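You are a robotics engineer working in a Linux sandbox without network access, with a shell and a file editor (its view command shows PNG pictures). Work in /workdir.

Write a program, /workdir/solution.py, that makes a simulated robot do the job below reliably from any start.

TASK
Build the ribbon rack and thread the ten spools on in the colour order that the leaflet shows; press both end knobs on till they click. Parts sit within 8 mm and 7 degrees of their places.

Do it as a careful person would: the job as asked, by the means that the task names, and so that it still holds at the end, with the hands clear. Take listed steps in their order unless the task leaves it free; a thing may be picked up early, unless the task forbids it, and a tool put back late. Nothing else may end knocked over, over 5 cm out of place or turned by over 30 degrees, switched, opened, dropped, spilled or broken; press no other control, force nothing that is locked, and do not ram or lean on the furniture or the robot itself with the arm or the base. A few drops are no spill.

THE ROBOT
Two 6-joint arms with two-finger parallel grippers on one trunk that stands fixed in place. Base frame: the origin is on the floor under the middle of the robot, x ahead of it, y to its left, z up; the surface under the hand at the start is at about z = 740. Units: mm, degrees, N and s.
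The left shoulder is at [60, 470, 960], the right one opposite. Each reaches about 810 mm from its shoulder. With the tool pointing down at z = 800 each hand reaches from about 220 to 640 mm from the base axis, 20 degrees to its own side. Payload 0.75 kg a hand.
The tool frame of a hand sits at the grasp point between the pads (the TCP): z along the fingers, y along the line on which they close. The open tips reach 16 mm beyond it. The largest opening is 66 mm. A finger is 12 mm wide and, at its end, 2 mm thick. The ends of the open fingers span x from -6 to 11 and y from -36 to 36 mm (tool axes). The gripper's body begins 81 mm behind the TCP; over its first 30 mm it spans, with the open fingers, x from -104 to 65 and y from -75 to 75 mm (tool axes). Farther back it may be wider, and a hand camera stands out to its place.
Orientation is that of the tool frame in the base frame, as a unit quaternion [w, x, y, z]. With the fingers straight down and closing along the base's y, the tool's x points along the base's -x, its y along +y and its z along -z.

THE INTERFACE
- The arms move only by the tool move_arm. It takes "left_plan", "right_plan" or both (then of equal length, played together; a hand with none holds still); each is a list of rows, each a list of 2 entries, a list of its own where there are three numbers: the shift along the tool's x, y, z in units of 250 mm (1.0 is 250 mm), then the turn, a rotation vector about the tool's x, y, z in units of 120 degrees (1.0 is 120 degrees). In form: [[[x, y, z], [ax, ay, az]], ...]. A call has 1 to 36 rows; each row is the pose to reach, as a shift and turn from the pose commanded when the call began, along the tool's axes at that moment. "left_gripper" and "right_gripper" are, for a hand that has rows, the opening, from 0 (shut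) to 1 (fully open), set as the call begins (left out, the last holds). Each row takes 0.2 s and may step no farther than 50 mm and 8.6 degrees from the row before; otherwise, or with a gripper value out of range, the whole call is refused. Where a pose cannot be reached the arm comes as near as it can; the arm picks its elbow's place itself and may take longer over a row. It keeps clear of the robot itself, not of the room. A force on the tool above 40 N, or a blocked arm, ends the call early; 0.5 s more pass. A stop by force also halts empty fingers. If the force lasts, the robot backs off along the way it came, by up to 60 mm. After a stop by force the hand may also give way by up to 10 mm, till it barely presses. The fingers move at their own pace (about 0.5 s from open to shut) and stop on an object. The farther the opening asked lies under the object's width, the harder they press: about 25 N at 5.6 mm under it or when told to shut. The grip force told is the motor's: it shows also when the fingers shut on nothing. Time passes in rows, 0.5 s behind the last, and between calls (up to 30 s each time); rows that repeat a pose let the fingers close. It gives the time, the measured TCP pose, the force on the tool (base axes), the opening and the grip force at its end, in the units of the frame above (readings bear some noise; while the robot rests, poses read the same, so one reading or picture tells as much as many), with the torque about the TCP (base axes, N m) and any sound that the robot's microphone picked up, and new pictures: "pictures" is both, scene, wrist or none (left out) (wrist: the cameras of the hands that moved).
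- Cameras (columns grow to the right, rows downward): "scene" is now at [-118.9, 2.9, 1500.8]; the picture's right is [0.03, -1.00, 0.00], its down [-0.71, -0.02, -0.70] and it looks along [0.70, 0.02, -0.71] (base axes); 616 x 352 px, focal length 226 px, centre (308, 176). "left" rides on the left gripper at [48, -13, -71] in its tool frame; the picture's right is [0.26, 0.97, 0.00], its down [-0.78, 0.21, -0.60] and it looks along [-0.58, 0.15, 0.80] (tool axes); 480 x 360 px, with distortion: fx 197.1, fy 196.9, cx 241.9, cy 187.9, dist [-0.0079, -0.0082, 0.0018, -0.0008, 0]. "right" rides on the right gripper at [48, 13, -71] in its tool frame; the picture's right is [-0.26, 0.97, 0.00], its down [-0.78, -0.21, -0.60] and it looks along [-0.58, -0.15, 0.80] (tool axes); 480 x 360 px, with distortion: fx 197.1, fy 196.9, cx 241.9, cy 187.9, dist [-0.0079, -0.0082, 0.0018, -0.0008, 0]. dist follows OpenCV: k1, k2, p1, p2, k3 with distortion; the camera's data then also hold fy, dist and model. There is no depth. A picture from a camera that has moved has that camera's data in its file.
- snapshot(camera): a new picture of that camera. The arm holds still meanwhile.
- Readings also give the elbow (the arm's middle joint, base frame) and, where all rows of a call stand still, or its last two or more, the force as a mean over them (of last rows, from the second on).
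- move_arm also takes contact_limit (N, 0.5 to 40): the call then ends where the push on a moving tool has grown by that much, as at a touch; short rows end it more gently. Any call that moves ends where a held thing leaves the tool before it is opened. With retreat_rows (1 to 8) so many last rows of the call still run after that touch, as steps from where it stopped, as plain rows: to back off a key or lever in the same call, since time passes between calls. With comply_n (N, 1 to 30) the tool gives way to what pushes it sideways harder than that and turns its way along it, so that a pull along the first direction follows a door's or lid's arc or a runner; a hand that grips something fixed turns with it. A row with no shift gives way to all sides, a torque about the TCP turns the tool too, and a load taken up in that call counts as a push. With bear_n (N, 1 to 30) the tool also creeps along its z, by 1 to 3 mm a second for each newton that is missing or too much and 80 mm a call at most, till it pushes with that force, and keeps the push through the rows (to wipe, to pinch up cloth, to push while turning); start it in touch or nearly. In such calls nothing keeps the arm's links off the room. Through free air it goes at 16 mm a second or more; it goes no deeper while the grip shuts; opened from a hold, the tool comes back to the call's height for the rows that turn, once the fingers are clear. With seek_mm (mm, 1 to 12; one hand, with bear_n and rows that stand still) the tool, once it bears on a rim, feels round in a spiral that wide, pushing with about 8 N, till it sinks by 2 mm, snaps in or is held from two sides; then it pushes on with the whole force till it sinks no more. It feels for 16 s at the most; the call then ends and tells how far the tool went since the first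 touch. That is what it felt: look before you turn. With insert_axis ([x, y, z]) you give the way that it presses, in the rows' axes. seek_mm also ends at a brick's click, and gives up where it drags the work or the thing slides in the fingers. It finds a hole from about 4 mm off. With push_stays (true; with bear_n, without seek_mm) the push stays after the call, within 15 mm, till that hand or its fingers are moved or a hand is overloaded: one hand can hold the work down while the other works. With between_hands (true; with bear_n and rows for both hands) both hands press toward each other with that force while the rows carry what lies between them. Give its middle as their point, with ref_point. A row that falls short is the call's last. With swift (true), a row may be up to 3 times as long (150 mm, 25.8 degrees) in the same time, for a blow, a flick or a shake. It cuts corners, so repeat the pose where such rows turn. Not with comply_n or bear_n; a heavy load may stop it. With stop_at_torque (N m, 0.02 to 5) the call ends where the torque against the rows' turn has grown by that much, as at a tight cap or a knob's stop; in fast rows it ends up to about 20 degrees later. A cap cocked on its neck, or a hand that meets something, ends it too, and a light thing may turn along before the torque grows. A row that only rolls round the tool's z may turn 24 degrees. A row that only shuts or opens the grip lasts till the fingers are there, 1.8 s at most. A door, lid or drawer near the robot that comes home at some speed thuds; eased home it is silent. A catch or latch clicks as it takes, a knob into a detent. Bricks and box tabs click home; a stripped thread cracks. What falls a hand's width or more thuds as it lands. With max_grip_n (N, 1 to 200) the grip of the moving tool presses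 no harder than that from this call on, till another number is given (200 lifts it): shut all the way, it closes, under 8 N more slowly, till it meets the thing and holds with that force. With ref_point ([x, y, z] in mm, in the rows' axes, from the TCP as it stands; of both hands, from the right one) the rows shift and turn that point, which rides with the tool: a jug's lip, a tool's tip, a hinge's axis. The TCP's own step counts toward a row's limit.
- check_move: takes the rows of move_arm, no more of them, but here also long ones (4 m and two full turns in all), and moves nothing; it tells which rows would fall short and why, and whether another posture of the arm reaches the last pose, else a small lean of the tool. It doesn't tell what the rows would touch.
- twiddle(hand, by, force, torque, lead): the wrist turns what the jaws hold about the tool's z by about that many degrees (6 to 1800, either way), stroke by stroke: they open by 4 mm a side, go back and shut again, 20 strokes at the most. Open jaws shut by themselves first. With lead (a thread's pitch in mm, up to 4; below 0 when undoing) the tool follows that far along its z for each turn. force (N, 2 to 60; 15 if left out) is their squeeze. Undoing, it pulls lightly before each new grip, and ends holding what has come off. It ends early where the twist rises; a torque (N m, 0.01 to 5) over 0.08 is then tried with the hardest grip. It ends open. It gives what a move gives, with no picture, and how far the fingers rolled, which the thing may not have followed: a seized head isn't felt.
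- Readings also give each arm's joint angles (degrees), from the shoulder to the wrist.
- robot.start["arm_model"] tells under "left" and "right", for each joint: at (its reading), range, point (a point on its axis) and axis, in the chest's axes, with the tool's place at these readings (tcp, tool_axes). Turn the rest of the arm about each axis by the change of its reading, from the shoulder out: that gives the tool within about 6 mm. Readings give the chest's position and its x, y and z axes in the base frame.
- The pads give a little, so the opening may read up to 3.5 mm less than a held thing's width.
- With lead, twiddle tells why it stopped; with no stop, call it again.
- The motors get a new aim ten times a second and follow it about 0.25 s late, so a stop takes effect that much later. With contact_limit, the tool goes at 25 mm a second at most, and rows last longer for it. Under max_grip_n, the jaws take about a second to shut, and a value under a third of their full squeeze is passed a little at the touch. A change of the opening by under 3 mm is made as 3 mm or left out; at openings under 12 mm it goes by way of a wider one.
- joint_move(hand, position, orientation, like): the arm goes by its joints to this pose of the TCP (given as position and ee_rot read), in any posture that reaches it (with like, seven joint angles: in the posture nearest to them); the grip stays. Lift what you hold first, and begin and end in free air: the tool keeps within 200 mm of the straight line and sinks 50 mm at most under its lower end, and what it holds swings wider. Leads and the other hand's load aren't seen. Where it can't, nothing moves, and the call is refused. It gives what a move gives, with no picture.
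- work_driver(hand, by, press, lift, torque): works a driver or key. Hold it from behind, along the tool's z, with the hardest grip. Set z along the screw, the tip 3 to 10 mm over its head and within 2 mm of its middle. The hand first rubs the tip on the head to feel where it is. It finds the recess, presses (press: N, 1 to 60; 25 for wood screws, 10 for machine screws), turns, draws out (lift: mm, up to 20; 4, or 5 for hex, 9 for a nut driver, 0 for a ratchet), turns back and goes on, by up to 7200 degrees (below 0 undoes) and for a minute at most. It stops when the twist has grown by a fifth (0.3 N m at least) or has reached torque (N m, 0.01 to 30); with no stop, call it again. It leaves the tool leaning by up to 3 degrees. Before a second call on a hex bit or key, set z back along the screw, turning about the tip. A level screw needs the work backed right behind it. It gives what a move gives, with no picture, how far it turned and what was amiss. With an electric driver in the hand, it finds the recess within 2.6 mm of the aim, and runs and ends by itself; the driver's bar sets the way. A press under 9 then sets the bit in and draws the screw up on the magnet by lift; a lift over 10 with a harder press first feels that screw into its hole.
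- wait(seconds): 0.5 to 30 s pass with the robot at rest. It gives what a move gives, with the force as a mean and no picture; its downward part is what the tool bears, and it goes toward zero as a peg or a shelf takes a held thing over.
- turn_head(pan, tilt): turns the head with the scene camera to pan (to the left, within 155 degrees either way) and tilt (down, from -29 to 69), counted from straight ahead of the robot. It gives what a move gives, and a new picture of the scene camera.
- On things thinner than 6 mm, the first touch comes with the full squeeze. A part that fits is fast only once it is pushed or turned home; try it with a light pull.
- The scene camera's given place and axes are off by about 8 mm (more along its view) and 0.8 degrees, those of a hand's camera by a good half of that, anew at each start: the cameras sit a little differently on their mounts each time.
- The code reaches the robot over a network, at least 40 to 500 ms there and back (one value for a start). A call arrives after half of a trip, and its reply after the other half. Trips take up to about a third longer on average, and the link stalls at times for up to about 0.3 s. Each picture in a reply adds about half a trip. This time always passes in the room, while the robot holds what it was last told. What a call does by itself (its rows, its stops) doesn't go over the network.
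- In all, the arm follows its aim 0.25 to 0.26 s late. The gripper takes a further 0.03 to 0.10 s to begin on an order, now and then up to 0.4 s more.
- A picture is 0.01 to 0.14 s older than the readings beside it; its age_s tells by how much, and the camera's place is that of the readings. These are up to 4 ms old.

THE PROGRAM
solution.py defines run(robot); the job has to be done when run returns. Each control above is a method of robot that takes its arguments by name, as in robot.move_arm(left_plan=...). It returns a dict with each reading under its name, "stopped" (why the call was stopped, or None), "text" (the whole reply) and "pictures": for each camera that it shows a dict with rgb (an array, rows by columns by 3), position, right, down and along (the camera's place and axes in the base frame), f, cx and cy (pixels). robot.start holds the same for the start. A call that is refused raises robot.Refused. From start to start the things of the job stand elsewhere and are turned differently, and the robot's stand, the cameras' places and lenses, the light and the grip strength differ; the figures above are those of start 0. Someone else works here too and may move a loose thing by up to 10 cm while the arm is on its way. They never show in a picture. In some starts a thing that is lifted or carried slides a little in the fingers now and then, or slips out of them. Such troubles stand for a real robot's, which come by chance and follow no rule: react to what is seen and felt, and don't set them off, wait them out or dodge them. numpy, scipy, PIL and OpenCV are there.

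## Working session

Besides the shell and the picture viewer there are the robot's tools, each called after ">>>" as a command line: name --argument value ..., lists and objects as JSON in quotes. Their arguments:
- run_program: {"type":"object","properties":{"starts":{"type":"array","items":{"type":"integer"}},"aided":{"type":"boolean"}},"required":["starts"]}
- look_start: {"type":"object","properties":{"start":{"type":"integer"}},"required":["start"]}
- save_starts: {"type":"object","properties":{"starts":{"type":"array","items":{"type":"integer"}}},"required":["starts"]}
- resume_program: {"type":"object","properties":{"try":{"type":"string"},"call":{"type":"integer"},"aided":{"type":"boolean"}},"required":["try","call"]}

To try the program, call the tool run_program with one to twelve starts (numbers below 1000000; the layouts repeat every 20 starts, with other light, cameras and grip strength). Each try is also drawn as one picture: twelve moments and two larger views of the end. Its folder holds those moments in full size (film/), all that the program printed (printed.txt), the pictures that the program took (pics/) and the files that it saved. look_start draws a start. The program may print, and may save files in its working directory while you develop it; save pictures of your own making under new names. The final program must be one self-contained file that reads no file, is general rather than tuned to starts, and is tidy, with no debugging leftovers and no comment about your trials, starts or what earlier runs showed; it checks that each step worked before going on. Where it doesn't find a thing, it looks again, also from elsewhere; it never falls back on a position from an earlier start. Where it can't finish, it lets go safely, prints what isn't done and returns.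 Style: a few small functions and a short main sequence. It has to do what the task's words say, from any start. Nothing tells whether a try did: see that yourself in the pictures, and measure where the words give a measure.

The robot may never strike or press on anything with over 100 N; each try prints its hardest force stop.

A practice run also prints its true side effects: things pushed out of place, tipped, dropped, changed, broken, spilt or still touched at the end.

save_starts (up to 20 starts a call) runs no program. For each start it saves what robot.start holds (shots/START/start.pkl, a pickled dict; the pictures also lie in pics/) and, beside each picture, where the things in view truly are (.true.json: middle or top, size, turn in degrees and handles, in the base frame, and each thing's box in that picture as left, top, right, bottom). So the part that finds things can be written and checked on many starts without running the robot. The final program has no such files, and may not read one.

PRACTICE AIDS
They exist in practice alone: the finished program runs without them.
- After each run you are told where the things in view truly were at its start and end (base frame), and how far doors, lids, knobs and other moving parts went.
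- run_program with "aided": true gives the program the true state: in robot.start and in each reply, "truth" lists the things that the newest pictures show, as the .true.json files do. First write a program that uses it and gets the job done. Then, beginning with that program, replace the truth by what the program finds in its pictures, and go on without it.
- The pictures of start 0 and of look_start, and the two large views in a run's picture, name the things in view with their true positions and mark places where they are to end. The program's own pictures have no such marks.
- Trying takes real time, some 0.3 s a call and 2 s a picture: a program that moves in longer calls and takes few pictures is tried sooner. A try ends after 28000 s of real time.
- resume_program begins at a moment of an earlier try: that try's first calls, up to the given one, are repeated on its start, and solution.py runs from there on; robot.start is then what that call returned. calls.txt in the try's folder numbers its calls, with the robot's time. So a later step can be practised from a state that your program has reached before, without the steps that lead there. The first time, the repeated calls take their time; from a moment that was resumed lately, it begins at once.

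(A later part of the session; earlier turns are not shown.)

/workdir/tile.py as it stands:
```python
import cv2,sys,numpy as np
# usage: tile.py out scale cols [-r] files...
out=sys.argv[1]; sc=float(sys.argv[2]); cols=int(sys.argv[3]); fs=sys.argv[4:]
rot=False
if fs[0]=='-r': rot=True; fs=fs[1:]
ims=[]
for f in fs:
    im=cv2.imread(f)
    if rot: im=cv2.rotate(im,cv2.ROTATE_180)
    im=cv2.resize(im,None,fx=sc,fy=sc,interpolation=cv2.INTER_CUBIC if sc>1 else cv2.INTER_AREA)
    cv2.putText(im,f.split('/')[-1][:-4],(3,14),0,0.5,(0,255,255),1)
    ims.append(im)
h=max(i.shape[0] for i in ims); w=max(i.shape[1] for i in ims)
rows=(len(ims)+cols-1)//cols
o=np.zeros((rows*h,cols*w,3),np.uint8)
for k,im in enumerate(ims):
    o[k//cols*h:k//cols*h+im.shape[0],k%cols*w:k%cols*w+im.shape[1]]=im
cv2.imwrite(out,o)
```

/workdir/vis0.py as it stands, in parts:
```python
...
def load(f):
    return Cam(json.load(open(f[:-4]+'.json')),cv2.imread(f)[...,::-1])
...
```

```bash
cd /workdir && cat vis0.py && cat dev.py && cat t4.py && cat t5.py
```

```text
# calibration version of the edge fitter (dimensions as parameters)
import numpy as np, cv2, json, pickle, glob
from scipy.spatial.transform import Rotation as Rot
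from scipy.spatial import ConvexHull
from scipy.ndimage import map_coordinates
np.set_printoptions(suppress=True,precision=2,linewidth=200)
def pose(p=(0,0,0),R=np.eye(3)):
    T=np.eye(4); T[:3,:3]=R; T[:3,3]=p; return T
def rot(v): return Rot.from_rotvec(v,degrees=True).as_matrix()
def apply(T,P): return P@T[:3,:3].T+T[:3,3]
def nudged(T,x): return pose(T[:3,3]+x[:3],rot(x[3:])@T[:3,:3])
def gap(A,B): return np.r_[A[:3,3]-B[:3,3],Rot.from_matrix(A[:3,:3]@B[:3,:3].T).as_rotvec(degrees=True)]
def unit(v): return v/np.maximum(np.linalg.norm(v,axis=-1,keepdims=True),1e-9)
inv=np.linalg.inv
class Box:
    def __init__(s,mat,x,y,z,n=None):
        s.mat=mat; s.lo=np.array([x[0],y[0],z[0]],float); s.hi=np.array([x[1],y[1],z[1]],float)
        P=[];T=[]
        for a in range(3):
            b,c=(a+1)%3,(a+2)%3
            k=int(np.ceil(round((s.hi[a]-s.lo[a])/20+0.3)*5+1)) if n is None else n[a]
            t=(np.arange(k)+.5)/k
            for u in (s.lo[b],s.hi[b]):
                for v in (s.lo[c],s.hi[c]):
                    p=np.zeros((k,3)); p[:,a]=s.lo[a]+t*(s.hi[a]-s.lo[a]); p[:,b]=u; p[:,c]=v
                    P.append(p); T.append(np.tile(np.eye(3)[a],(k,1)))
        s.P=np.vstack(P); s.T=np.vstack(T)
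    def edges(s,o): return s.P,s.T
    def hit(s,o,D):
        D=np.where(np.abs(D)<1e-9,1e-9,D)
        a=(s.lo-o)/D; b=(s.hi-o)/D
        n=np.minimum(a,b); t0=n.max(1); t1=np.maximum(a,b).min(1)
        return np.where((t0<t1)&(t0>0),t0,np.inf),n.argmax(1)
class Cyl:
    def __init__(s,mat,r,y,x=0,z=0,n=36,m=6):
        s.mat=mat; s.r=r; s.y=y; s.c=np.array([x,0,z],float); s.m=m
        a=(np.arange(n)+.5)*2*np.pi/n
        ring=np.c_[np.cos(a),0*a,np.sin(a)]
        s.P=np.vstack([s.c+r*ring+[0,v,0] for v in y]); s.T=np.tile(np.cross(ring,[0,1,0]),(2,1))
    def edges(s,o):
        d=(o-s.c)*[1,0,1]; L=np.linalg.norm(d); k=min(s.r/L,1); d/=L
        ys=s.y[0]+(np.arange(s.m)+.5)/s.m*(s.y[1]-s.y[0])
        P=[s.c+s.r*(k*d+sg*np.sqrt(1-k*k)*np.cross(d,[0,1,0]))+ys[:,None]*[0,1,0] for sg in (1,-1)]
        return np.vstack([s.P]+P),np.vstack([s.T,np.tile([0,1.,0],(2*s.m,1))])
    def hit(s,o,D):
        o=o-s.c; a=D[:,0]**2+D[:,2]**2+1e-12; b=(o[0]*D[:,0]+o[2]*D[:,2])/a
        q=b*b-(o[0]**2+o[2]**2-s.r**2)/a; w=np.sqrt(np.maximum(q,0))
        dy=np.where(np.abs(D[:,1])<1e-9,1e-9,D[:,1]); u=(s.y[0]-o[1])/dy; v=(s.y[1]-o[1])/dy
        t0=np.maximum(-b-w,np.minimum(u,v)); t1=np.minimum(-b+w,np.maximum(u,v))
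        return np.where((q>0)&(t0<t1)&(t0>0),t0,np.inf),(t0>-b-w)*1
MATS=['any','mat','wood','slot','white','hole','metal','brown','card','red','orange','yellow','green','teal','blue','purple','pink','grey','black','finger']
M={m:i for i,m in enumerate(MATS)}
SP=dict(green=(305,-161),black=(305,-105),orange=(305,-49),purple=(388,-161),teal=(388,-105),grey=(388,-49),yellow=(471,-161),blue=(471,-105),red=(554,-161),pink=(554,-105))
D0=dict(mx0=250,mx1=611,my0=-192,my1=371,bx0=394,bx1=566,by0=2.5,by1=193,bz=769,sx0=409,sx1=551,sy0=137,sy1=179,
 rail_i=15,rail_o=20,rail_z=754,rail_y0=-179,rail_y1=-31,rail_y2=-86,kr_i=9,kr_o=14,kr_z=753,kr_y0=243,kr_y1=353,kr_x=325,
 tr_x=25,tr_y=334,tr_i=5,tr_o=10,tr_z=755,rs_i=6,rs_o=11,rs_z=765,rs_y0=52.5,rs_y1=155,rs_w=4,
 up_x=70,up_y=21,up_z=97,up_hx=43,up_hz=68,up_hr=6.5,up_cx=480,up_cy=251,
 sp_R=24,sp_w=10,sp_f=8.5,sp_r=22.5,sp_l=20.5,sp_h=11.5,sp_b=8.5,sp_z=772.4,sp_x=305,sp_dx=83,sp_y=-161,sp_dy=56,
 rod_r=6,rod_y0=9.5,rod_y1=178,rod_y2=195.5,rod_R=12,rod_z=767,rod_x0=286,rod_x1=342,kn_R=12,kn_y0=-7.5,kn_y1=10.5,kn_h=7,kn_z=761,kn_a=267,kn_b=330,
 tb_x=60,tb_y=4,tb_z=16,tb_hx=43,tb_hr=8,tb_px=400,tb_py=340,tb_a=35)
def model(d,tie=True):
    class o: pass
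    o.__dict__; d=type('d',(),d)
    kit=[Box('mat',(d.mx0,d.mx1),(d.my0,d.my1),(748.9,749),(60,90,1)),Box('wood',(d.bx0,d.bx1),(d.by0,d.by1),(749,d.bz),(40,45,5)),Box('slot',(d.sx0,d.sx1),(d.sy0,d.sy1),(d.bz-.01,d.bz+.02),(36,12,1))]
    for k in range(4):
        x=d.sp_x+k*d.sp_dx
        for sg in (1,-1): kit.append(Box('wood',sorted((x+sg*d.rail_i,x+sg*d.rail_o)),(d.rail_y0,d.rail_y1 if k<2 else d.rail_y2),(749,d.rail_z),(2,30,2)))
    for sg in (1,-1):
        kit.append(Box('wood',sorted((d.kr_x+sg*d.kr_i,d.kr_x+sg*d.kr_o)),(d.kr_y0,d.kr_y1),(749,d.kr_z),(2,25,1)))
        kit.append(Box('wood',(480-d.tr_x,480+d.tr_x),sorted((d.tr_y+sg*d.tr_i,d.tr_y+sg*d.tr_o)),(749,d.tr_z),(14,2,2)))
        for x in (d.rod_x0,d.rod_x1):
            for y in (d.rs_y0,d.rs_y1): kit.append(Box('wood',sorted((x+sg*d.rs_i,x+sg*d.rs_o)),(y-d.rs_w,y+d.rs_w),(749,d.rs_z),(2,3,4)))
    B={'kit':(pose(),kit)}
    B['upright']=(pose((d.up_cx,d.up_cy,749)),[Box('white',(-d.up_x,d.up_x),(-d.up_y,d.up_y),(0,d.up_z),(35,12,24))]+[Cyl('hole',d.up_hr,(-d.up_y-.02,d.up_y+.02),sg*d.up_hx,d.up_hz,20,1) for sg in (1,-1)])
    for c,(x,y) in SP.items():
        B[c]=(pose((d.sp_x+(x-305)/83*d.sp_dx,d.sp_y+(y+161)/56*d.sp_dy,d.sp_z)),[Cyl('card',d.sp_R,(-d.sp_w,-d.sp_f),m=1),Cyl('card',d.sp_R,(d.sp_f,d.sp_w),m=1),Cyl(c,d.sp_r,(-d.sp_f,d.sp_f)),Cyl(c,d.sp_l,(-d.sp_w-.02,d.sp_w+.02),m=1),Cyl('card',d.sp_h,(-d.sp_w-.04,d.sp_w+.04),n=24,m=1),Cyl('hole',d.sp_b,(-d.sp_w-.06,d.sp_w+.06),n=20,m=1)])
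    for k,x in enumerate((d.rod_x0,d.rod_x1)): B['rod%d'%k]=(pose((x,0,d.rod_z)),[Cyl('metal',d.rod_r,(d.rod_y0,d.rod_y1),n=12,m=40),Cyl('brown',d.rod_R,(d.rod_y1,d.rod_y2),n=24)])
    for k,y in enumerate((d.kn_a,d.kn_b)): B['knob%d'%k]=(pose((d.kr_x,y,d.kn_z)),[Cyl('brown',d.kn_R,(d.kn_y0,d.kn_y1),n=24),Cyl('hole',d.kn_h,(0,d.kn_y1+.02),n=16,m=1)])
    if tie: B['tie']=(pose((d.tb_px,d.tb_py,749+d.tb_z),rot((0,0,d.tb_a+90))),[Box('white',(-d.tb_x,d.tb_x),(-d.tb_y,d.tb_y),(-d.tb_z,d.tb_z),(30,3,9))]+[Cyl('hole',d.tb_hr,(-d.tb_y-.02,d.tb_y+.02),sg*d.tb_hx,0,20,1) for sg in (1,-1)])
    return B
def cast(B,o,D):
    t=np.full(len(D),np.inf); mat=np.zeros(len(D),int); face=np.zeros(len(D),int)
    for T,solids in B.values():
        ol=(o-T[:3,3])@T[:3,:3]; Dl=D@T[:3,:3]
        P=np.vstack([s.P for s in solids]); c=(P.min(0)+P.max(0))/2; r=np.linalg.norm(P-c,axis=1).max()+4
        i=np.flatnonzero(np.linalg.norm(np.cross(c-ol,Dl),axis=1)<r)
        for s in solids:
            h,f=s.hit(ol,Dl[i]); k=h<t[i]; t[i[k]]=h[k]; mat[i[k]]=M[s.mat]; face[i[k]]=f[k]
    return t,mat,face
class Cam:
    def __init__(s,c,rgb):
        s.c=c; s.img=rgb.astype(np.float32); s.h,s.w=rgb.shape[:2]
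        U,_,V=np.linalg.svd(np.array([c['right'],c['down'],c['along']]).T)
        s.T0=pose(c['position'],U@V); s.T=s.T0.copy()
        s.f=np.array([c['f'],c.get('fy',c['f'])]); s.cc=np.array([c['cx'],c['cy']])+OFF; s.k=np.array(c.get('dist',np.zeros(5)))
    def project(s,P,T=None):
        T=s.T if T is None else T
        q=(P-T[:3,3])@T[:3,:3]; z=np.maximum(q[...,2],1e-3); x=np.clip(q[...,0]/z,-2,2); y=np.clip(q[...,1]/z,-2,2); r=np.minimum(x*x+y*y,3); k=s.k
        g=1+r*(k[0]+r*(k[1]+r*k[4]))
        return np.stack([x*g+2*k[2]*x*y+k[3]*(r+2*x*x),y*g+k[2]*(r+2*y*y)+2*k[3]*x*y],-1)*s.f+s.cc
    def inside(s,uv,m=3): return (uv[...,0]>m)&(uv[...,1]>m)&(uv[...,0]<s.w-1-m)&(uv[...,1]<s.h-1-m)
    def at(s,uv,img=None):
        img=s.img if img is None else img
        u=uv.reshape(-1,1,2).astype(np.float32)
        o=np.concatenate([cv2.remap(img,u[i:i+30000],None,cv2.INTER_LINEAR,borderMode=cv2.BORDER_REPLICATE) for i in range(0,len(u),30000)])
        return o.reshape(uv.shape[:-1]+img.shape[2:])
OFF=-0.5
def load(f):
    return Cam(json.load(open(f[:-4]+'.json')),cv2.imread(f)[...,::-1])
def all_edges(B,o):
    P=[];T=[]
    for Tb,solids in B.values():
        ol=(o-Tb[:3,3])@Tb[:3,:3]
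        for s in solids:
            p,t=s.edges(ol); P.append(apply(Tb,p)); T.append(t@Tb[:3,:3].T)
    return np.vstack(P),np.vstack(T)
def visible(B,cam):
    o=cam.T[:3,3]; P,T=all_edges(B,o); uv=cam.project(P)
    i=np.flatnonzero(cam.inside(uv)); i=i[cam.at(uv[i],cam.mask)<.01]
    P,T,uv=P[i],T[i],uv[i]
    D=unit(P-o); L=np.linalg.norm(P-o,axis=1); side=unit(np.cross(D,T))
    t,m,f=cast(B,o,np.vstack([D,unit(D-side*1.2/197),unit(D+side*1.2/197),unit(D-side*.15/197),unit(D+side*.15/197)])); t=t.reshape(5,-1); m=m.reshape(5,-1); f=f.reshape(5,-1)
    ok=(np.maximum(t[3],t[4])>L-.6)&(m[1]==m[3])&(m[2]==m[4])&((m[1]!=m[2])|((f[1]!=f[2])&np.isin(m[1],[M['white'],M['wood']])))&(np.linalg.norm(np.cross(D,T),axis=1)>.3)
    tg=unit(cam.project(P+T*.1)-uv); n=np.c_[-tg[:,1],tg[:,0]]
    n*=np.sign(((cam.project(P+side*.1)-uv)*n).sum(1))[:,None]
    return i[ok],P[ok],uv[ok],n[ok],m[1][ok],m[2][ok]
def feat(c):
    l=np.log(c+6); return np.stack([l[...,0]-l[...,1],l[...,2]-l[...,1],l.mean(-1)],-1)
def draw(B,cam,s=3,extra=None):
    im=cv2.resize(np.clip(cam.img,0,255).astype(np.uint8)[...,::-1],None,fx=s,fy=s,interpolation=cv2.INTER_CUBIC)
    i,P,uv,n,a,b=visible(B,cam)
    for p in uv: cv2.circle(im,tuple(np.round(((p+.5)*s-.5)*16).astype(int)),16,(0,255,0),-1,cv2.LINE_AA,4)
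    return cv2.rotate(im,cv2.ROTATE_180)
def dark_mask(cam):
    g=cv2.GaussianBlur(cam.img.max(2),(0,0),1); m=(g<62).astype(np.uint8)
    m=cv2.morphologyEx(m,cv2.MORPH_OPEN,np.ones((5,5),np.uint8))
    n,lab=cv2.connectedComponents(m); keep=np.unique(np.r_[lab[-1],lab[180:,0],lab[180:,-1]]); m=np.isin(lab,keep[keep>0])
    return cv2.dilate(m.astype(np.float32),np.ones((9,9),np.uint8))

COL=dict(any=(0,0,0,9,9,9),mat=(.09,.22,0,.035,.06,.45),wood=(.22,-.30,.1,.06,.11,.6),slot=(.28,-.32,-.3,.07,.11,.6),white=(.02,-.02,.45,.04,.06,.45),hole=(0,0,-.6,.2,.2,.8),metal=(.01,.03,.3,.05,.09,.6),brown=(.29,-.18,-.5,.08,.11,.45),card=(.02,-.01,.2,.07,.08,.6),
 red=(.9,0,-.5,.35,.15,.6),orange=(.55,-.6,-.1,.15,.25,.6),yellow=(.12,-.9,-.1,.08,.3,.6),green=(-.6,-.5,-.4,.25,.2,.6),teal=(-.7,.03,-.3,.3,.08,.6),blue=(-.4,.6,-.2,.22,.2,.6),purple=(.35,.65,-.5,.15,.2,.6),pink=(.42,.25,.2,.12,.1,.6),grey=(-.01,.03,.1,.05,.06,.5),black=(0,.03,-1.1,.1,.1,.45),finger=(0,0,-1.2,.15,.15,.5))
MU=np.array([COL[m][:3] for m in MATS]); SG=np.array([COL[m][3:] for m in MATS])
def like(F,m): return np.exp(-.5*(((F-MU[m])/SG[m])**2).sum(-1)/1.5)
def surface(B,cam,step=12):
    u,v=np.meshgrid(np.arange(4,cam.w,step),np.arange(4,cam.h,step)); uv=np.c_[u.ravel(),v.ravel()].astype(float); uv=uv[cam.at(uv,cam.mask)<.01]
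    D=unit(np.c_[(uv-cam.cc)/cam.f,np.ones(len(uv))])@cam.T[:3,:3].T; o=cam.T[:3,3]
    t,m,f=cast(B,o,D); t=np.where(np.isfinite(t),t,np.clip((745-o[2])/np.minimum(D[:,2],-1e-3),0,900))
    return o+D*t[:,None],m
def balance(B,cam):
    P,m=surface(B,cam,8); F=feat(cam.at(cam.project(P)))
    k=m==M['mat']
    if k.sum()<20: return False
    cam.wb=np.median(F[k],0)-MU[M['mat']]; return True
def coarse(B,cam,tcp,rng=8,step=2):
    P,m=surface(B,cam); F=feat(cv2.GaussianBlur(cam.img,(0,0),1))-cam.wb
    maps=np.zeros((len(MATS),cam.h,cam.w),np.float32)
    for k in set(m): maps[k]=like(F,k)
    maps[0]=.6*(1-maps[1])
    for k in set(m): maps[k]=cv2.GaussianBlur(np.where(cam.mask>0,.45,maps[k]).astype(np.float32),(0,0),3)
    best=(-1,None); g=np.arange(-rng,rng+.1,step)
    for w in np.array(np.meshgrid(g,g,g)).reshape(3,-1).T:
        R=rot(w); T=pose(tcp+R@(cam.T[:3,3]-tcp),R@cam.T[:3,:3]); uv=cam.project(P,T); ok=cam.inside(uv,0); u=uv[ok].round().astype(int)
        sc=maps[m[ok],u[:,1],u[:,0]].sum()+.45*(~ok).sum()
        if sc>best[0]: best=(sc,T)
    cam.T=best[1]; return best[0]/len(P)
def measure(B,cam,L):
    i,P,uv,n,a,b=visible(B,cam)
    s=np.arange(-L-2,L+2.1,.5); tg=np.c_[n[:,1],-n[:,0]]
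    C=np.mean([cam.at(uv[:,None]+k*tg[:,None]+s[None,:,None]*n[:,None]) for k in (-.8,0,.8)],0)
    F=feat(C)-cam.wb
    g=np.linalg.norm(C[:,6:-2]-C[:,2:-6],axis=2); Fa=F[:,:-8]; Fb=F[:,8:]; s=s[4:-4]
    G=(Fb-Fa)*[2,2,1]; e=(MU[b]-MU[a])*[2,2,.35]; known=(a!=0)&(b!=0)&(a!=b)
    cos=np.where(known[:,None],np.clip((unit(G*[1,1,.35])*unit(e)[:,None]).sum(2),0,1),1)
    sc=np.tanh(np.linalg.norm(G,axis=2)/.4)*cos*(.25+like(Fa,a[:,None]))*(.25+like(Fb,b[:,None]))*np.exp(-.5*(s/L)**2)
    peak=np.zeros(g.shape,bool); peak[:,1:-1]=(g[:,1:-1]>=g[:,:-2])&(g[:,1:-1]>g[:,2:])&(g[:,1:-1]>8)
    sc*=peak; k=sc.argmax(1).clip(1,len(s)-2); r=np.arange(len(k)); w=sc[r,k]
    d=s[k]+.25*(g[r,k-1]-g[r,k+1])/np.minimum(g[r,k-1]-2*g[r,k]+g[r,k+1],-1e-6)
    ok=w>.12
    return dict(i=i[ok],P=P[ok],uv=(uv+d[:,None]*n)[ok],n=n[ok],w=np.minimum(w[ok],1),a=a[ok],b=b[ok],total=len(i))
def resid(cam,E,T=None,P=None): return ((cam.project(E['P'] if P is None else P,T)-E['uv'])*E['n']).sum(1)
def fit(B,cam,Ls=(10,6,4,2.5,2)):
    for L in Ls:
        E=measure(B,cam,L)
        for it in range(6):
            r=resid(cam,E); J=np.array([(resid(cam,E,nudged(cam.T,e*.01))-r)/.01 for e in np.eye(6)]).T
            w=E['w']/(1+(r/(L/(3+it)))**2)**1.5
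            cam.T=nudged(cam.T,-np.linalg.solve(J.T@(J*w[:,None])+np.diag([.01]*3+[.1]*3),J.T@(w*r)))
    r=resid(cam,E); return (np.abs(r)<.7).sum()/E['total'],np.median(np.abs(r)),E['total']
import numpy as np, cv2, os, sys, pickle, re
from scipy.spatial.transform import Rotation as Rot
np.set_printoptions(suppress=True,precision=2,linewidth=200)
def quat_R(q): return Rot.from_quat([q[1],q[2],q[3],q[0]]).as_matrix()
DOWN=np.array([[-1,0,0],[0,1,0],[0,0,-1.]])
def Rx(a): return Rot.from_euler('x',a,degrees=True).as_matrix()
def Ry(a): return Rot.from_euler('y',a,degrees=True).as_matrix()
def Rz(a): return Rot.from_euler('z',a,degrees=True).as_matrix()
STD=re.compile(r'^(time|left_|right_|chest|head pan|left joints allow|right joints allow)')
LOG=[]
def notes(r): return ' | '.join(l for l in r['text'].split('\n') if not STD.match(l))
def dump(): pickle.dump(LOG,open('log.pkl','wb'))
class Arm:
    def __init__(s,robot,side):
        s.robot=robot; s.side=side
        s.p=np.array(robot.start[side+'_position'],float); s.R=quat_R(robot.start[side+'_ee_rot'])
    def go(s,p,R,grip=None,step=40,hold=0,quiet=False,**kw):
        p=np.array(p,float)
        d=s.R.T@(p-s.p); rv=Rot.from_matrix(s.R.T@R).as_rotvec(degrees=True)
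        n=int(max(1,np.ceil(np.linalg.norm(d)/step),np.ceil(np.linalg.norm(rv)/8)))
        rows=[[list(d*k/n/250),list(rv*k/n/120)] for k in range(1,n+1)]
        rows+= [rows[-1]]*hold
        a={s.side+'_plan':rows}
        if grip is not None: a[s.side+'_gripper']=grip
        r=s.robot.move_arm(**a,**kw)
        s.p=p; s.R=R
        e=Rot.from_matrix(quat_R(r[s.side+'_ee_rot'])@R.T).as_rotvec(degrees=True)
        if not quiet or notes(r): print(s.side,'cmd',p.round(1),'err',(np.array(r[s.side+'_position'])-p).round(1),e.round(1),'F',r[s.side+'_contact_force'], r['time'],notes(r))
        LOG.append(dict(side=s.side,p=p,R=R,r=r))
        if 'commanded pose is now' in r['text']:
            s.p=np.array(r[s.side+'_position'],float); s.R=quat_R(r[s.side+'_ee_rot'])
        return r
from vis0 import *
from scipy.optimize import least_squares
S=pickle.load(open('/workdir/shots/0/start.pkl','rb'))
def qR(q): return Rot.from_quat([q[1],q[2],q[3],q[0]]).as_matrix()
I=[0,1,3,4,5,6]
class K:
    def __init__(s,S,side):
        m=S['arm_model'][side]; ch=np.array([0,0,960.])
        s.at=np.array(m['at'])[I]; s.pt=np.array(m['point'])[I]+ch; s.ax=unit(np.array(m['axis'])[I]); s.T=pose(np.array(m['tcp'])+ch,Rot.from_matrix(np.array(m['tool_axes']).T).as_matrix())
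    def fk(s,q,jac=False):
        T=np.eye(4); A=[];P=[]
        for p,a,d in zip(s.pt,s.ax,q-s.at):
            A.append(T[:3,:3]@a); P.append(apply(T,p)); R=rot(a*d); T=T@pose(p-R@p,R)
        T=T@s.T; A=np.array(A)
        if jac: return T,np.vstack([np.radians(np.cross(A,T[:3,3]-np.array(P))).T,A.T])
        return T
    def ik(s,T,q):
        q=q.copy()
        for i in range(30):
            F,J=s.fk(q,True); q+=np.linalg.solve(J.T@J+np.eye(6)*1e-3,J.T@gap(T,F))
        return q
if __name__=='__main__':
  d,poses=pickle.load(open('ba.pkl','rb'))
  data={'left':[],'right':[]}
  for run in ('005','006'):
    LOG=pickle.load(open(f'runs/{run}_start0/log.pkl','rb'))
    files={f:json.load(open(f[:-4]+'.json'))['position'] for f in poses if run in f[5:8]}
    for e in LOG:
        side=e['side']; r=e['r']; k=K(S,side); q=np.array(r[side+'_joint angles'])[I]; Tm=pose(r[side+'_position'],qR(r[side+'_ee_rot']))
        qc=k.ik(pose(e['p'],e['R']),q); qm=k.ik(Tm,q)
        if run=='005' and len(data[side])<16 and np.abs(qc-q).max()<5: print(side[0],'q',q,'cmd-q',qc-q,'fk-read',gap(k.fk(q),Tm)[:3], np.abs(qm-q).max().round(2))
        pic=r['pictures'].get(side)
        if pic is None: continue
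        for f,p in files.items():
            if side in f and np.allclose(p,pic['position'],atol=.01):
                c=load(f); X=inv(Tm)@c.T0; data[side].append((q,Tm,X,poses[f][0],qc)); break
  pickle.dump(data,open('armdata.pkl','wb'))
  for side in data: print(side,len(data[side]),np.mean([x[2] for x in data[side]],0)[:3].round(4).tolist(),np.std([x[2][:3,3] for x in data[side]],0))
from t4 import *
data=pickle.load(open('armdata.pkl','rb'))
for side in data:
    k=K(S,side); D=data[side]; X=D[0][2]
    def grav(q):
        T,J=k.fk(q,True); 
        # moment arms of the wrist/tool mass about each joint
        c=-100*T[:3,2]
        return (J[2]/np.radians(1)+np.cross(J[3:].T,c)[:,2])/100
    for name,use in [('offsets+cam',(1,1,0,0,0,0)),('+base',(1,1,1,0,0,0)),('+grav',(1,1,1,1,0,0)),('+lag',(1,1,1,1,1,0)),('+sign',(1,1,1,1,1,1)),('grav,sign',(1,1,0,1,0,1)),('grav',(1,1,0,1,0,0))]:
        def res(x):
            x=x.reshape(6,6)*np.array(use)[:,None]; o=[]
            for q,Tm,_,Tc,qc in D:
                qm=k.ik(Tm,q) if id(q) not in cache else cache[id(q)]; cache[id(q)]=qm
                g=grav(qm)
                T=nudged(k.fk(qm+x[0]+x[3]*g+x[4]*(qc-qm)+x[5]*np.tanh(g*20)),x[2])@nudged(X,x[1])
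                o.append(gap(T@inv(X),Tc@inv(X))*[1,1,1,3,3,3])
            return np.r_[np.ravel(o),x[0]/5,x[1]/[4,4,4,.4,.4,.4],x[2]/[3,3,3,.5,.5,.5],x[3],x[4]*3,x[5]]
        cache={}
        s=least_squares(res,np.zeros(36),loss='soft_l1',max_nfev=12)
        r=s.fun[:6*len(D)].reshape(-1,6)/[1,1,1,3,3,3]
        print(side,name,'rms',r.std(0)); print('   ',' '.join(str(v) for v,u in zip(s.x.reshape(6,6),use) if u))
```

View /workdir/start0/pics/000_scene.png

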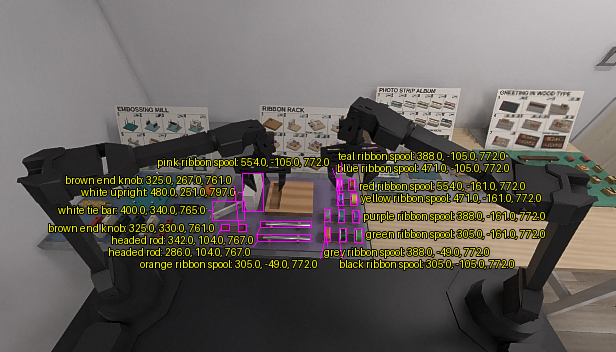

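```bash
cd /workdir && ls view runs/005_start0 runs/005_start0/pics runs/006_start0/pics runs/003_start0/pics runs/004_start0/pics; cat shots/0/*.true.json shots/0/pics/*.true.json 2>/dev/null | head -c 5000; ls shots/0 shots/0/*
```

```text
runs/003_start0/pics:
000_left.json
000_left.png
000_right.json
000_right.png
000_scene.json
000_scene.png
002_left.json
002_left.png
002_scene.json
002_scene.png
003_left.json
003_left.png
004_left.json
004_left.png
005_left.json
005_left.png
007_left.json
007_left.png
008_left.json
008_left.png
009_left.json
009_left.png
010_left.json
010_left.png

runs/004_start0/pics:
000_left.json
000_left.png
000_right.json
000_right.png
000_scene.json
000_scene.png
003_left.json
003_left.png
005_left.json
005_left.png
006_left.json
006_left.png
007_left.json
007_left.png
008_left.json
008_left.png
010_left.json
010_left.png
011_left.json
011_left.png
012_left.json
012_left.png
014_left.json
014_left.png
015_left.json
015_left.png
016_left.json
016_left.png
018_left.json
018_left.png
019_left.json
019_left.png
021_left.json
021_left.png
022_left.json
022_left.png
023_left.json
023_left.png
025_left.json
025_left.png
026_left.json
026_left.png
027_left.json
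027_left.png
029_left.json
029_left.png
030_right.json
030_right.png
032_right.json
032_right.png
033_right.json
033_right.png
035_right.json
035_right.png
037_right.json
037_right.png
039_right.json
039_right.png
040_right.json
040_right.png

runs/005_start0:
calls.txt
film
film.png
log.pkl
pics
printed.txt
solution.py

runs/005_start0/pics:
000_left.json
000_left.png
000_right.json
000_right.png
000_scene.json
000_scene.png
002_left.json
002_left.png
003_left.json
003_left.png
005_left.json
005_left.png
006_left.json
006_left.png
007_left.json
007_left.png
009_left.json
009_left.png
010_left.json
010_left.png
012_left.json
012_left.png
013_left.json
013_left.png
014_left.json
014_left.png
016_left.json
016_left.png
017_left.json
017_left.png
018_left.json
018_left.png
020_left.json
020_left.png
021_left.json
021_left.png
023_left.json
023_left.png
025_right.json
025_right.png
027_right.json
027_right.png
028_right.json
028_right.png
030_right.json
030_right.png
031_right.json
031_right.png
032_right.json
032_right.png
034_right.json
034_right.png
035_right.json
035_right.png

runs/006_start0/pics:
000_left.json
000_left.png
000_right.json
000_right.png
000_scene.json
000_scene.png
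002_left.json
002_left.png
003_left.json
003_left.png
005_left.json
005_left.png
006_left.json
006_left.png
007_left.json
007_left.png
009_left.json
009_left.png
010_left.json
010_left.png
011_left.json
011_left.png
013_left.json
013_left.png
014_left.json
014_left.png
016_left.json
016_left.png
017_left.json
017_left.png
018_left.json
018_left.png
020_left.json
020_left.png
021_left.json
021_left.png
023_left.json
023_left.png
024_left.json
024_left.png
025_left.json
025_left.png
027_left.json
027_left.png
028_left.json
028_left.png
029_left.json
029_left.png
034_right.json
034_right.png
037_right.json
037_right.png
039_right.json
039_right.png
042_right.json
042_right.png
045_right.json
045_right.png
048_right.json
048_right.png
050_right.json
050_right.png
052_right.json
052_right.png
053_right.json
053_right.png
054_right.json
054_right.png
056_right.json
056_right.png
057_right.json
057_right.png

view:
L0.png
L1.png
L10.png
L11.png
L12.png
L13.png
L14.png
L15.png
L16.png
L17.png
L18.png
L19.png
L2.png
L3.png
L4.png
L5.png
L6.png
L7.png
L8.png
L9.png
a.png
b.png
s0_left.png
s0_right.png
s0_scene.png
s1_left.png
s1_right.png
s1_scene.png
{"time_s": 0.0, "things": [{"name": "white upright", "centre": [480.0, 251.0, 797.0], "size": [42.0, 140.0, 97.0], "yaw": -90.0, "tilt": 0, "foot_top_z": [749.0, 846.0], "box": [248, 146, 304, 241]}, {"name": "headed rod", "centre": [342.0, 104.0, 767.0], "size": [24.0, 24.0, 189.0], "yaw": 0.0, "tilt": 90, "foot_top_z": [754.0, 780.0], "box": [139, 54, 278, 113]}, {"name": "blue ribbon spool", "centre": [471.0, -105.0, 772.0], "size": [48.0, 48.0, 20.0], "yaw": 0.0, "tilt": 90, "foot_top_z": [743.0, 802.0], "box": [43, 108, 80, 133]}, {"name": "purple ribbon spool", "centre": [388.0, -161.0, 772.0], "size": [48.0, 48.0, 20.0], "yaw":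 0.0, "tilt": 90, "foot_top_z": [743.0, 802.0], "box": [-23, 30, 30, 81]}, {"name": "pink ribbon spool", "centre": [554.0, -105.0, 772.0], "size": [48.0, 48.0, 20.0], "yaw": 0.0, "tilt": 90, "foot_top_z": [743.0, 802.0]}, {"name": "grey ribbon spool", "centre": [388.0, -49.0, 772.0], "size": [48.0, 48.0, 20.0], "yaw": 0.0, "tilt": 90, "foot_top_z": [743.0, 802.0], "box": [74, 59, 112, 102]}, {"name": "black ribbon spool", "centre": [305.0, -105.0, 772.0], "size": [48.0, 48.0, 20.0], "yaw": 0.0, "tilt": 90, "foot_top_z": [743.0, 802.0], "box": [8, -12, 61, 23]}, {"name": "headed rod", "centre": [286.0, 104.0, 767.0], "size": [24.0, 24.0, 189.0], "yaw": 0.0, "tilt": 90, "foot_top_z": [754.0, 780.0], "box": [139, -2, 296, 73]}, {"name": "red ribbon spool", "centre": [554.0, -161.0, 772.0], "size": [48.0, 48.0, 20.0], "yaw": 0.0, "tilt": 90, "foot_top_z": [743.0, 802.0]}, {"name": "orange ribbon spool", "centre": [305.0, -49.0, 772.0], "size": [48.0, 48.0, 20.0], "yaw": 0.0, "tilt": 90, "foot_top_z": [743.0, 802.0], "box": [60, -16, 108, 35]}, {"name": "yellow ribbon spool", "centre": [471.0, -161.0, 772.0], "size": [48.0, 48.0, 20.0], "yaw": 0.0, "tilt": 90, "foot_top_z": [743.0, 802.0], "box": [1, 97, 43, 134]}, {"name": "green ribbon spool", "centre": [305.0, -161.0, 772.0], "size": [48.0, 48.0, 20.0], "yaw": 0.0, "tilt": 90, "foot_top_z": [743.0, 802.0], "box": [-13, -5, 14, 10]}, {"name": "teal ribbon spool", "centre": [388.0, -105.0, 772.0], "size": [48.0, 48.0, 20.0], "yaw": 0.0, "tilt": 90, "foot_top_z": [743.0, 802.0], "box": [25, 44, 72, 91]}, {"name": "white tie bar", "centre": [400.0, 340.0, 765.0], "size": [8.0, 120.0, 32.0], "yaw": 35.0, "tilt": 0, "foot_top_z": [749.0, 781.0], "box": [300, 148, 374, 172]}, {"name": "brown end knob", "centre": [325.0, 330.0, 761.0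], "size": [24.0, 24.0, 21.0], "yaw": 0.0, "tilt": 90, "foot_top_z": [746.0, 775.0], "box": [345, 112, 366, 131]}, {"name": "brown end knob", "centre": [325.0, 267.0, 761.0], "size": [24.0, 24.0, 21.0], "yaw": 0.0, "tilt": 90, "foot_top_z": [746.0, 775.0], "box": [311, 98, 331, 118]}]}{"time_s": 0.0, "things": [{"name": "white upright", "centre": [480.0, 251.0, 797.0], "size": [42.0, 140.0, 97.0], "yaw": -90.0, "tilt": 0, "foot_top_z": [749.0, 846.0], "box": [421, 117, 501, 156]}, {"name": "headed rod", "centre": [342.0, 104.0, 767.0], "size": [24.0, 24.0, 189.0], "yaw": 0.0, "tilt": 90, "foot_top_z": [754.0, 780.0], "box": [313, 77, 435, 112]}, {"name": "blue ribbon spool", "centre": [471.0, -105.0, 772.0], "size": [48.0, 48.0, 20.0], "yaw": 0.0, "tilt": 90, "foot_top_z": [743.0, 802.0], "box": [255, 166, 268, 189]}, {"name": "purple ribbon spool", "centre": [388.0, -161.0, 772.0], "size": [48.0, 48.0, 20.0], "yaw": 0.0, "tilt": 90, "foot_top_z": [743.0, 802.0], "box": [219, 135, 235, 160]}, {"name": "pink ribbon spool", "centre": [554.0, -105.0, 772.0], "size": [48.0, 48.0, 20.0], "yaw": 0.0, "tilt": 90, "foot_top_z": [743.0, 802.0], "box": [261, 195, 271, 215]}, {"name": "grey ribbon spool", "centre": [388.0, -49.0, 772.0], "size": [48.0, 48.0, 20.0], "yaw": 0.0, "tilt": 90, "foot_top_z": [743.0, 802.0], "box": [276, 125, 290, 151]}, {"name": "black ribbon spool", "centre": [305.0, -105.0, 772.0], "size": [48.0, 48.0, 20.0], "yaw": 0.0, "tilt": 90, "foot_top_z": [743.0, 802.0], "box": [238, 83, 255, 115]}, {"name": "headed rod", "centre": [286.0, 104.0, 767.0], "size": [24.0, 24.0, 189.0], "yaw": 0.0, "tilt": 90, "foot_top_z": [754.0, 780.0], "box": [313, 35, 445, 79]}, {"name": "red ribbon spool", "centre": [554.0, -161.0, 772.0], "size": [48.0, 48.0, 20.0], "yaw": 0.0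, "tilt": 90, "foot_top_z": [743.0, 802.0], "box": [238, 198, 249, 218]}, {"name": "orange ribbon spool", "centre": [305.0, -49.0, 772.0], "size": [48.0, 48.0, 20.0], "yaw": 0.0, "tilt": 90, "foot_top_z": [743.0, 802.0], "box": [271, 76, 287, 109]}, {"name": "yellow ribbon spool", "centre": [471.0, -161.0, 772.0], "size": [48.0, 48.0, 20.0], "yaw": 0.0, "tilt": 90, "foot_top_z": [743.0, 802.0], "box": [230, 170, 243, 192]}, {"name": "green ribbon spool", "centre": [305.0, -161.0, 772.0], "size": [48.0, 48.0, 20.0], "yaw": 0.0, "tilt": 90, "foot_top_z": [743.0, 802.0], "box": [207, 91, 226, 121]}, {"name": "teal ribbon spool", "centre": [388.0, -105.0, 772.0], "size": [48.0, 48.0, 20.0], "yaw": 0.0, "tilt": 90, "foot_top_z": [743.0, 802.0], "shots/0/start.pkl

shots/0:
pics
start.pkl

shots/0/pics:
000_left.json
000_left.png
000_left.true.json
000_right.json
000_right.png
000_right.true.json
000_scene.json
000_scene.png
000_scene.true.json
```

```bash
cd /workdir && python tile.py view/a.png 1 3 -r runs/005_start0/pics/0{03,07,10,14,18,21}_left.png runs/005_start0/pics/0{27,31,35}_right.png; python tile.py view/b.png 1 3 -r runs/006_start0/pics/0{03,07,11,17,24,28}_left.png runs/006_start0/pics/0{39,50,56}_right.png; cat runs/005_start0/pics/003_left.json; python -c "
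import pickle
S=pickle.load(open('shots/0/start.pkl','rb'))
print(S.keys()); print({k:v for k,v in S['pictures']['left'].items() if k!='rgb'}); print({k:v for k,v in S['pictures']['scene'].items() if k!='rgb'}); print(S['arm_model']); print(S['text'])"
```

```text
{"position": [404.3, 104.3, 925.7], "right": [-0.2572, 0.9663, -0.0045], "down": [0.7742, 0.2089, 0.5975], "along": [0.5784, 0.1501, -0.8019], "f": 197.1, "cx": 241.9, "cy": 187.9, "fy": 196.9, "dist": [-0.0079, -0.0082, 0.0018, -0.0008, 0], "model": "radial", "age_s": 0.077}dict_keys(['stopped', 'text', 'time', 'left_position', 'left_ee_rot', 'left_contact_force', 'left_wrist_torque', 'left_opening', 'left_finger_force', 'left_joint angles', 'left_elbow', 'right_position', 'right_ee_rot', 'right_contact_force', 'right_wrist_torque', 'right_opening', 'right_finger_force', 'right_joint angles', 'right_elbow', 'chest position', 'chest axes', 'head pan, tilt', 'pictures', 'arm_model'])
{'position': array([ 275.1,  133.3, 1071.2]), 'right': array([-0.2522,  0.9674,  0.0196]), 'down': array([0.7839, 0.1924, 0.5904]), 'along': array([ 0.5674,  0.1643, -0.8069]), 'f': 197.1, 'cx': 241.9, 'cy': 187.9, 'fy': 196.9, 'dist': array([-0.0079, -0.0082,  0.0018, -0.0008,  0.    ]), 'model': 'radial', 'age_s': 0.086}
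{'position': array([-118.9,    2.9, 1500.8]), 'right': array([ 0.0327, -0.9995,  0.    ]), 'down': array([-0.7132, -0.0233, -0.7006]), 'along': array([ 0.7002,  0.0229, -0.7136]), 'f': 225.5, 'cx': 308.0, 'cy': 176.0, 'age_s': 0.067}
{'left': {'at': [50.95, 12.44, 0.0, 85.27, 0.01, 83.51, 50.74], 'range': [[-175.0, 175.0], [-104.0, 70.0], [0.0, 0.0], [2.0, 178.0], [-175.0, 175.0], [-105.0, 126.0], [-175.0, 175.0]], 'point': [[60.0, 470.0, -48.0], [60.0, 470.0, 0.0], [60.0, 470.0, 0.0], [137.4, 374.7, 280.1], [262.2, 220.8, 253.3], [324.7, 143.8, 239.9], [323.2, 145.5, 135.2]], 'axis': [[0.0, 0.0, -1.0], [0.7766, 0.63, 0.0], [0.0, 0.0, 0.0], [0.7766, 0.63, 0.0], [-0.6244, 0.7695, 0.1342], [0.7765, 0.6301, -0.0002], [0.0136, -0.0164, 0.9998]], 'slides': [False, False, False, False, False, False, False], 'tcp': [322.0, 147.1, 40.2], 'tool_axes': [[-0.9999, 0.0027, 0.0128], [0.0029, 0.9999, 0.0164], [-0.0128, 0.0164, -0.9998]]}, 'right': {'at': [60.65, 17.93, 0.0, 62.66, 0.08, 100.65, 60.25], 'range': [[-175.0, 175.0], [-104.0, 70.0], [0.0, 0.0], [2.0, 178.0], [-175.0, 175.0], [-105.0, 126.0], [-175.0, 175.0]], 'point': [[60.0, -470.0, -48.1], [60.0, -470.0, 0.0], [60.0, -470.0, 0.0], [133.0, -340.1, 267.1], [229.7, -168.1, 299.8], [278.1, -82.1, 316.2], [276.8, -84.0, 211.5]], 'axis': [[0.0, 0.0, 1.0], [-0.8717, 0.4901, 0.0], [0.0, 0.0, 0.0], [-0.8717, 0.4901, 0.0], [0.4835, 0.8599, 0.1635], [-0.8718, 0.4899, 0.0013], [-0.0118, -0.0182, -0.9998]], 'slides': [False, False, False, False, False, False, False], 'tcp': [275.8, -85.8, 116.5], 'tool_axes': [[-0.9999, -0.0064, 0.0111], [-0.0066, 0.9998, -0.0181], [-0.011, -0.0182, -0.9998]]}}
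time: 0.0
left_position: [321.9, 147.1, 1000.4]
left_ee_rot: [-0.006, 0.002, 1.0, 0.008]
left_contact_force: [0.3, 0.3, 0.3]
left_wrist_torque: [0.02, 0.02, -0.01]
left_opening: 66.1
left_finger_force: 0.1
left_joint angles: [50.9, 12.4, 0.0, 85.3, 0.0, 83.5, 50.7]
left_elbow: [136.9, 375.0, 1240.1]
right_position: [275.7, -85.8, 1076.4]
right_ee_rot: [-0.005, -0.003, 1.0, -0.009]
right_contact_force: [0.4, 0.6, 0.4]
right_wrist_torque: [0.0, 0.0, 0.0]
right_opening: 66.1
right_finger_force: 0.1
right_joint angles: [60.7, 17.9, 0.0, 62.7, 0.1, 100.7, 60.3]
right_elbow: [133.0, -340.0, 1226.9]
chest position: [-0.0, 0.1, 959.8]
chest axes: [[1.0, 0.0, 0.0], [0.0, 1.0, 0.0], [0.0, 0.0, 1.0]]
head pan, tilt: [1.9, 45.5]
```

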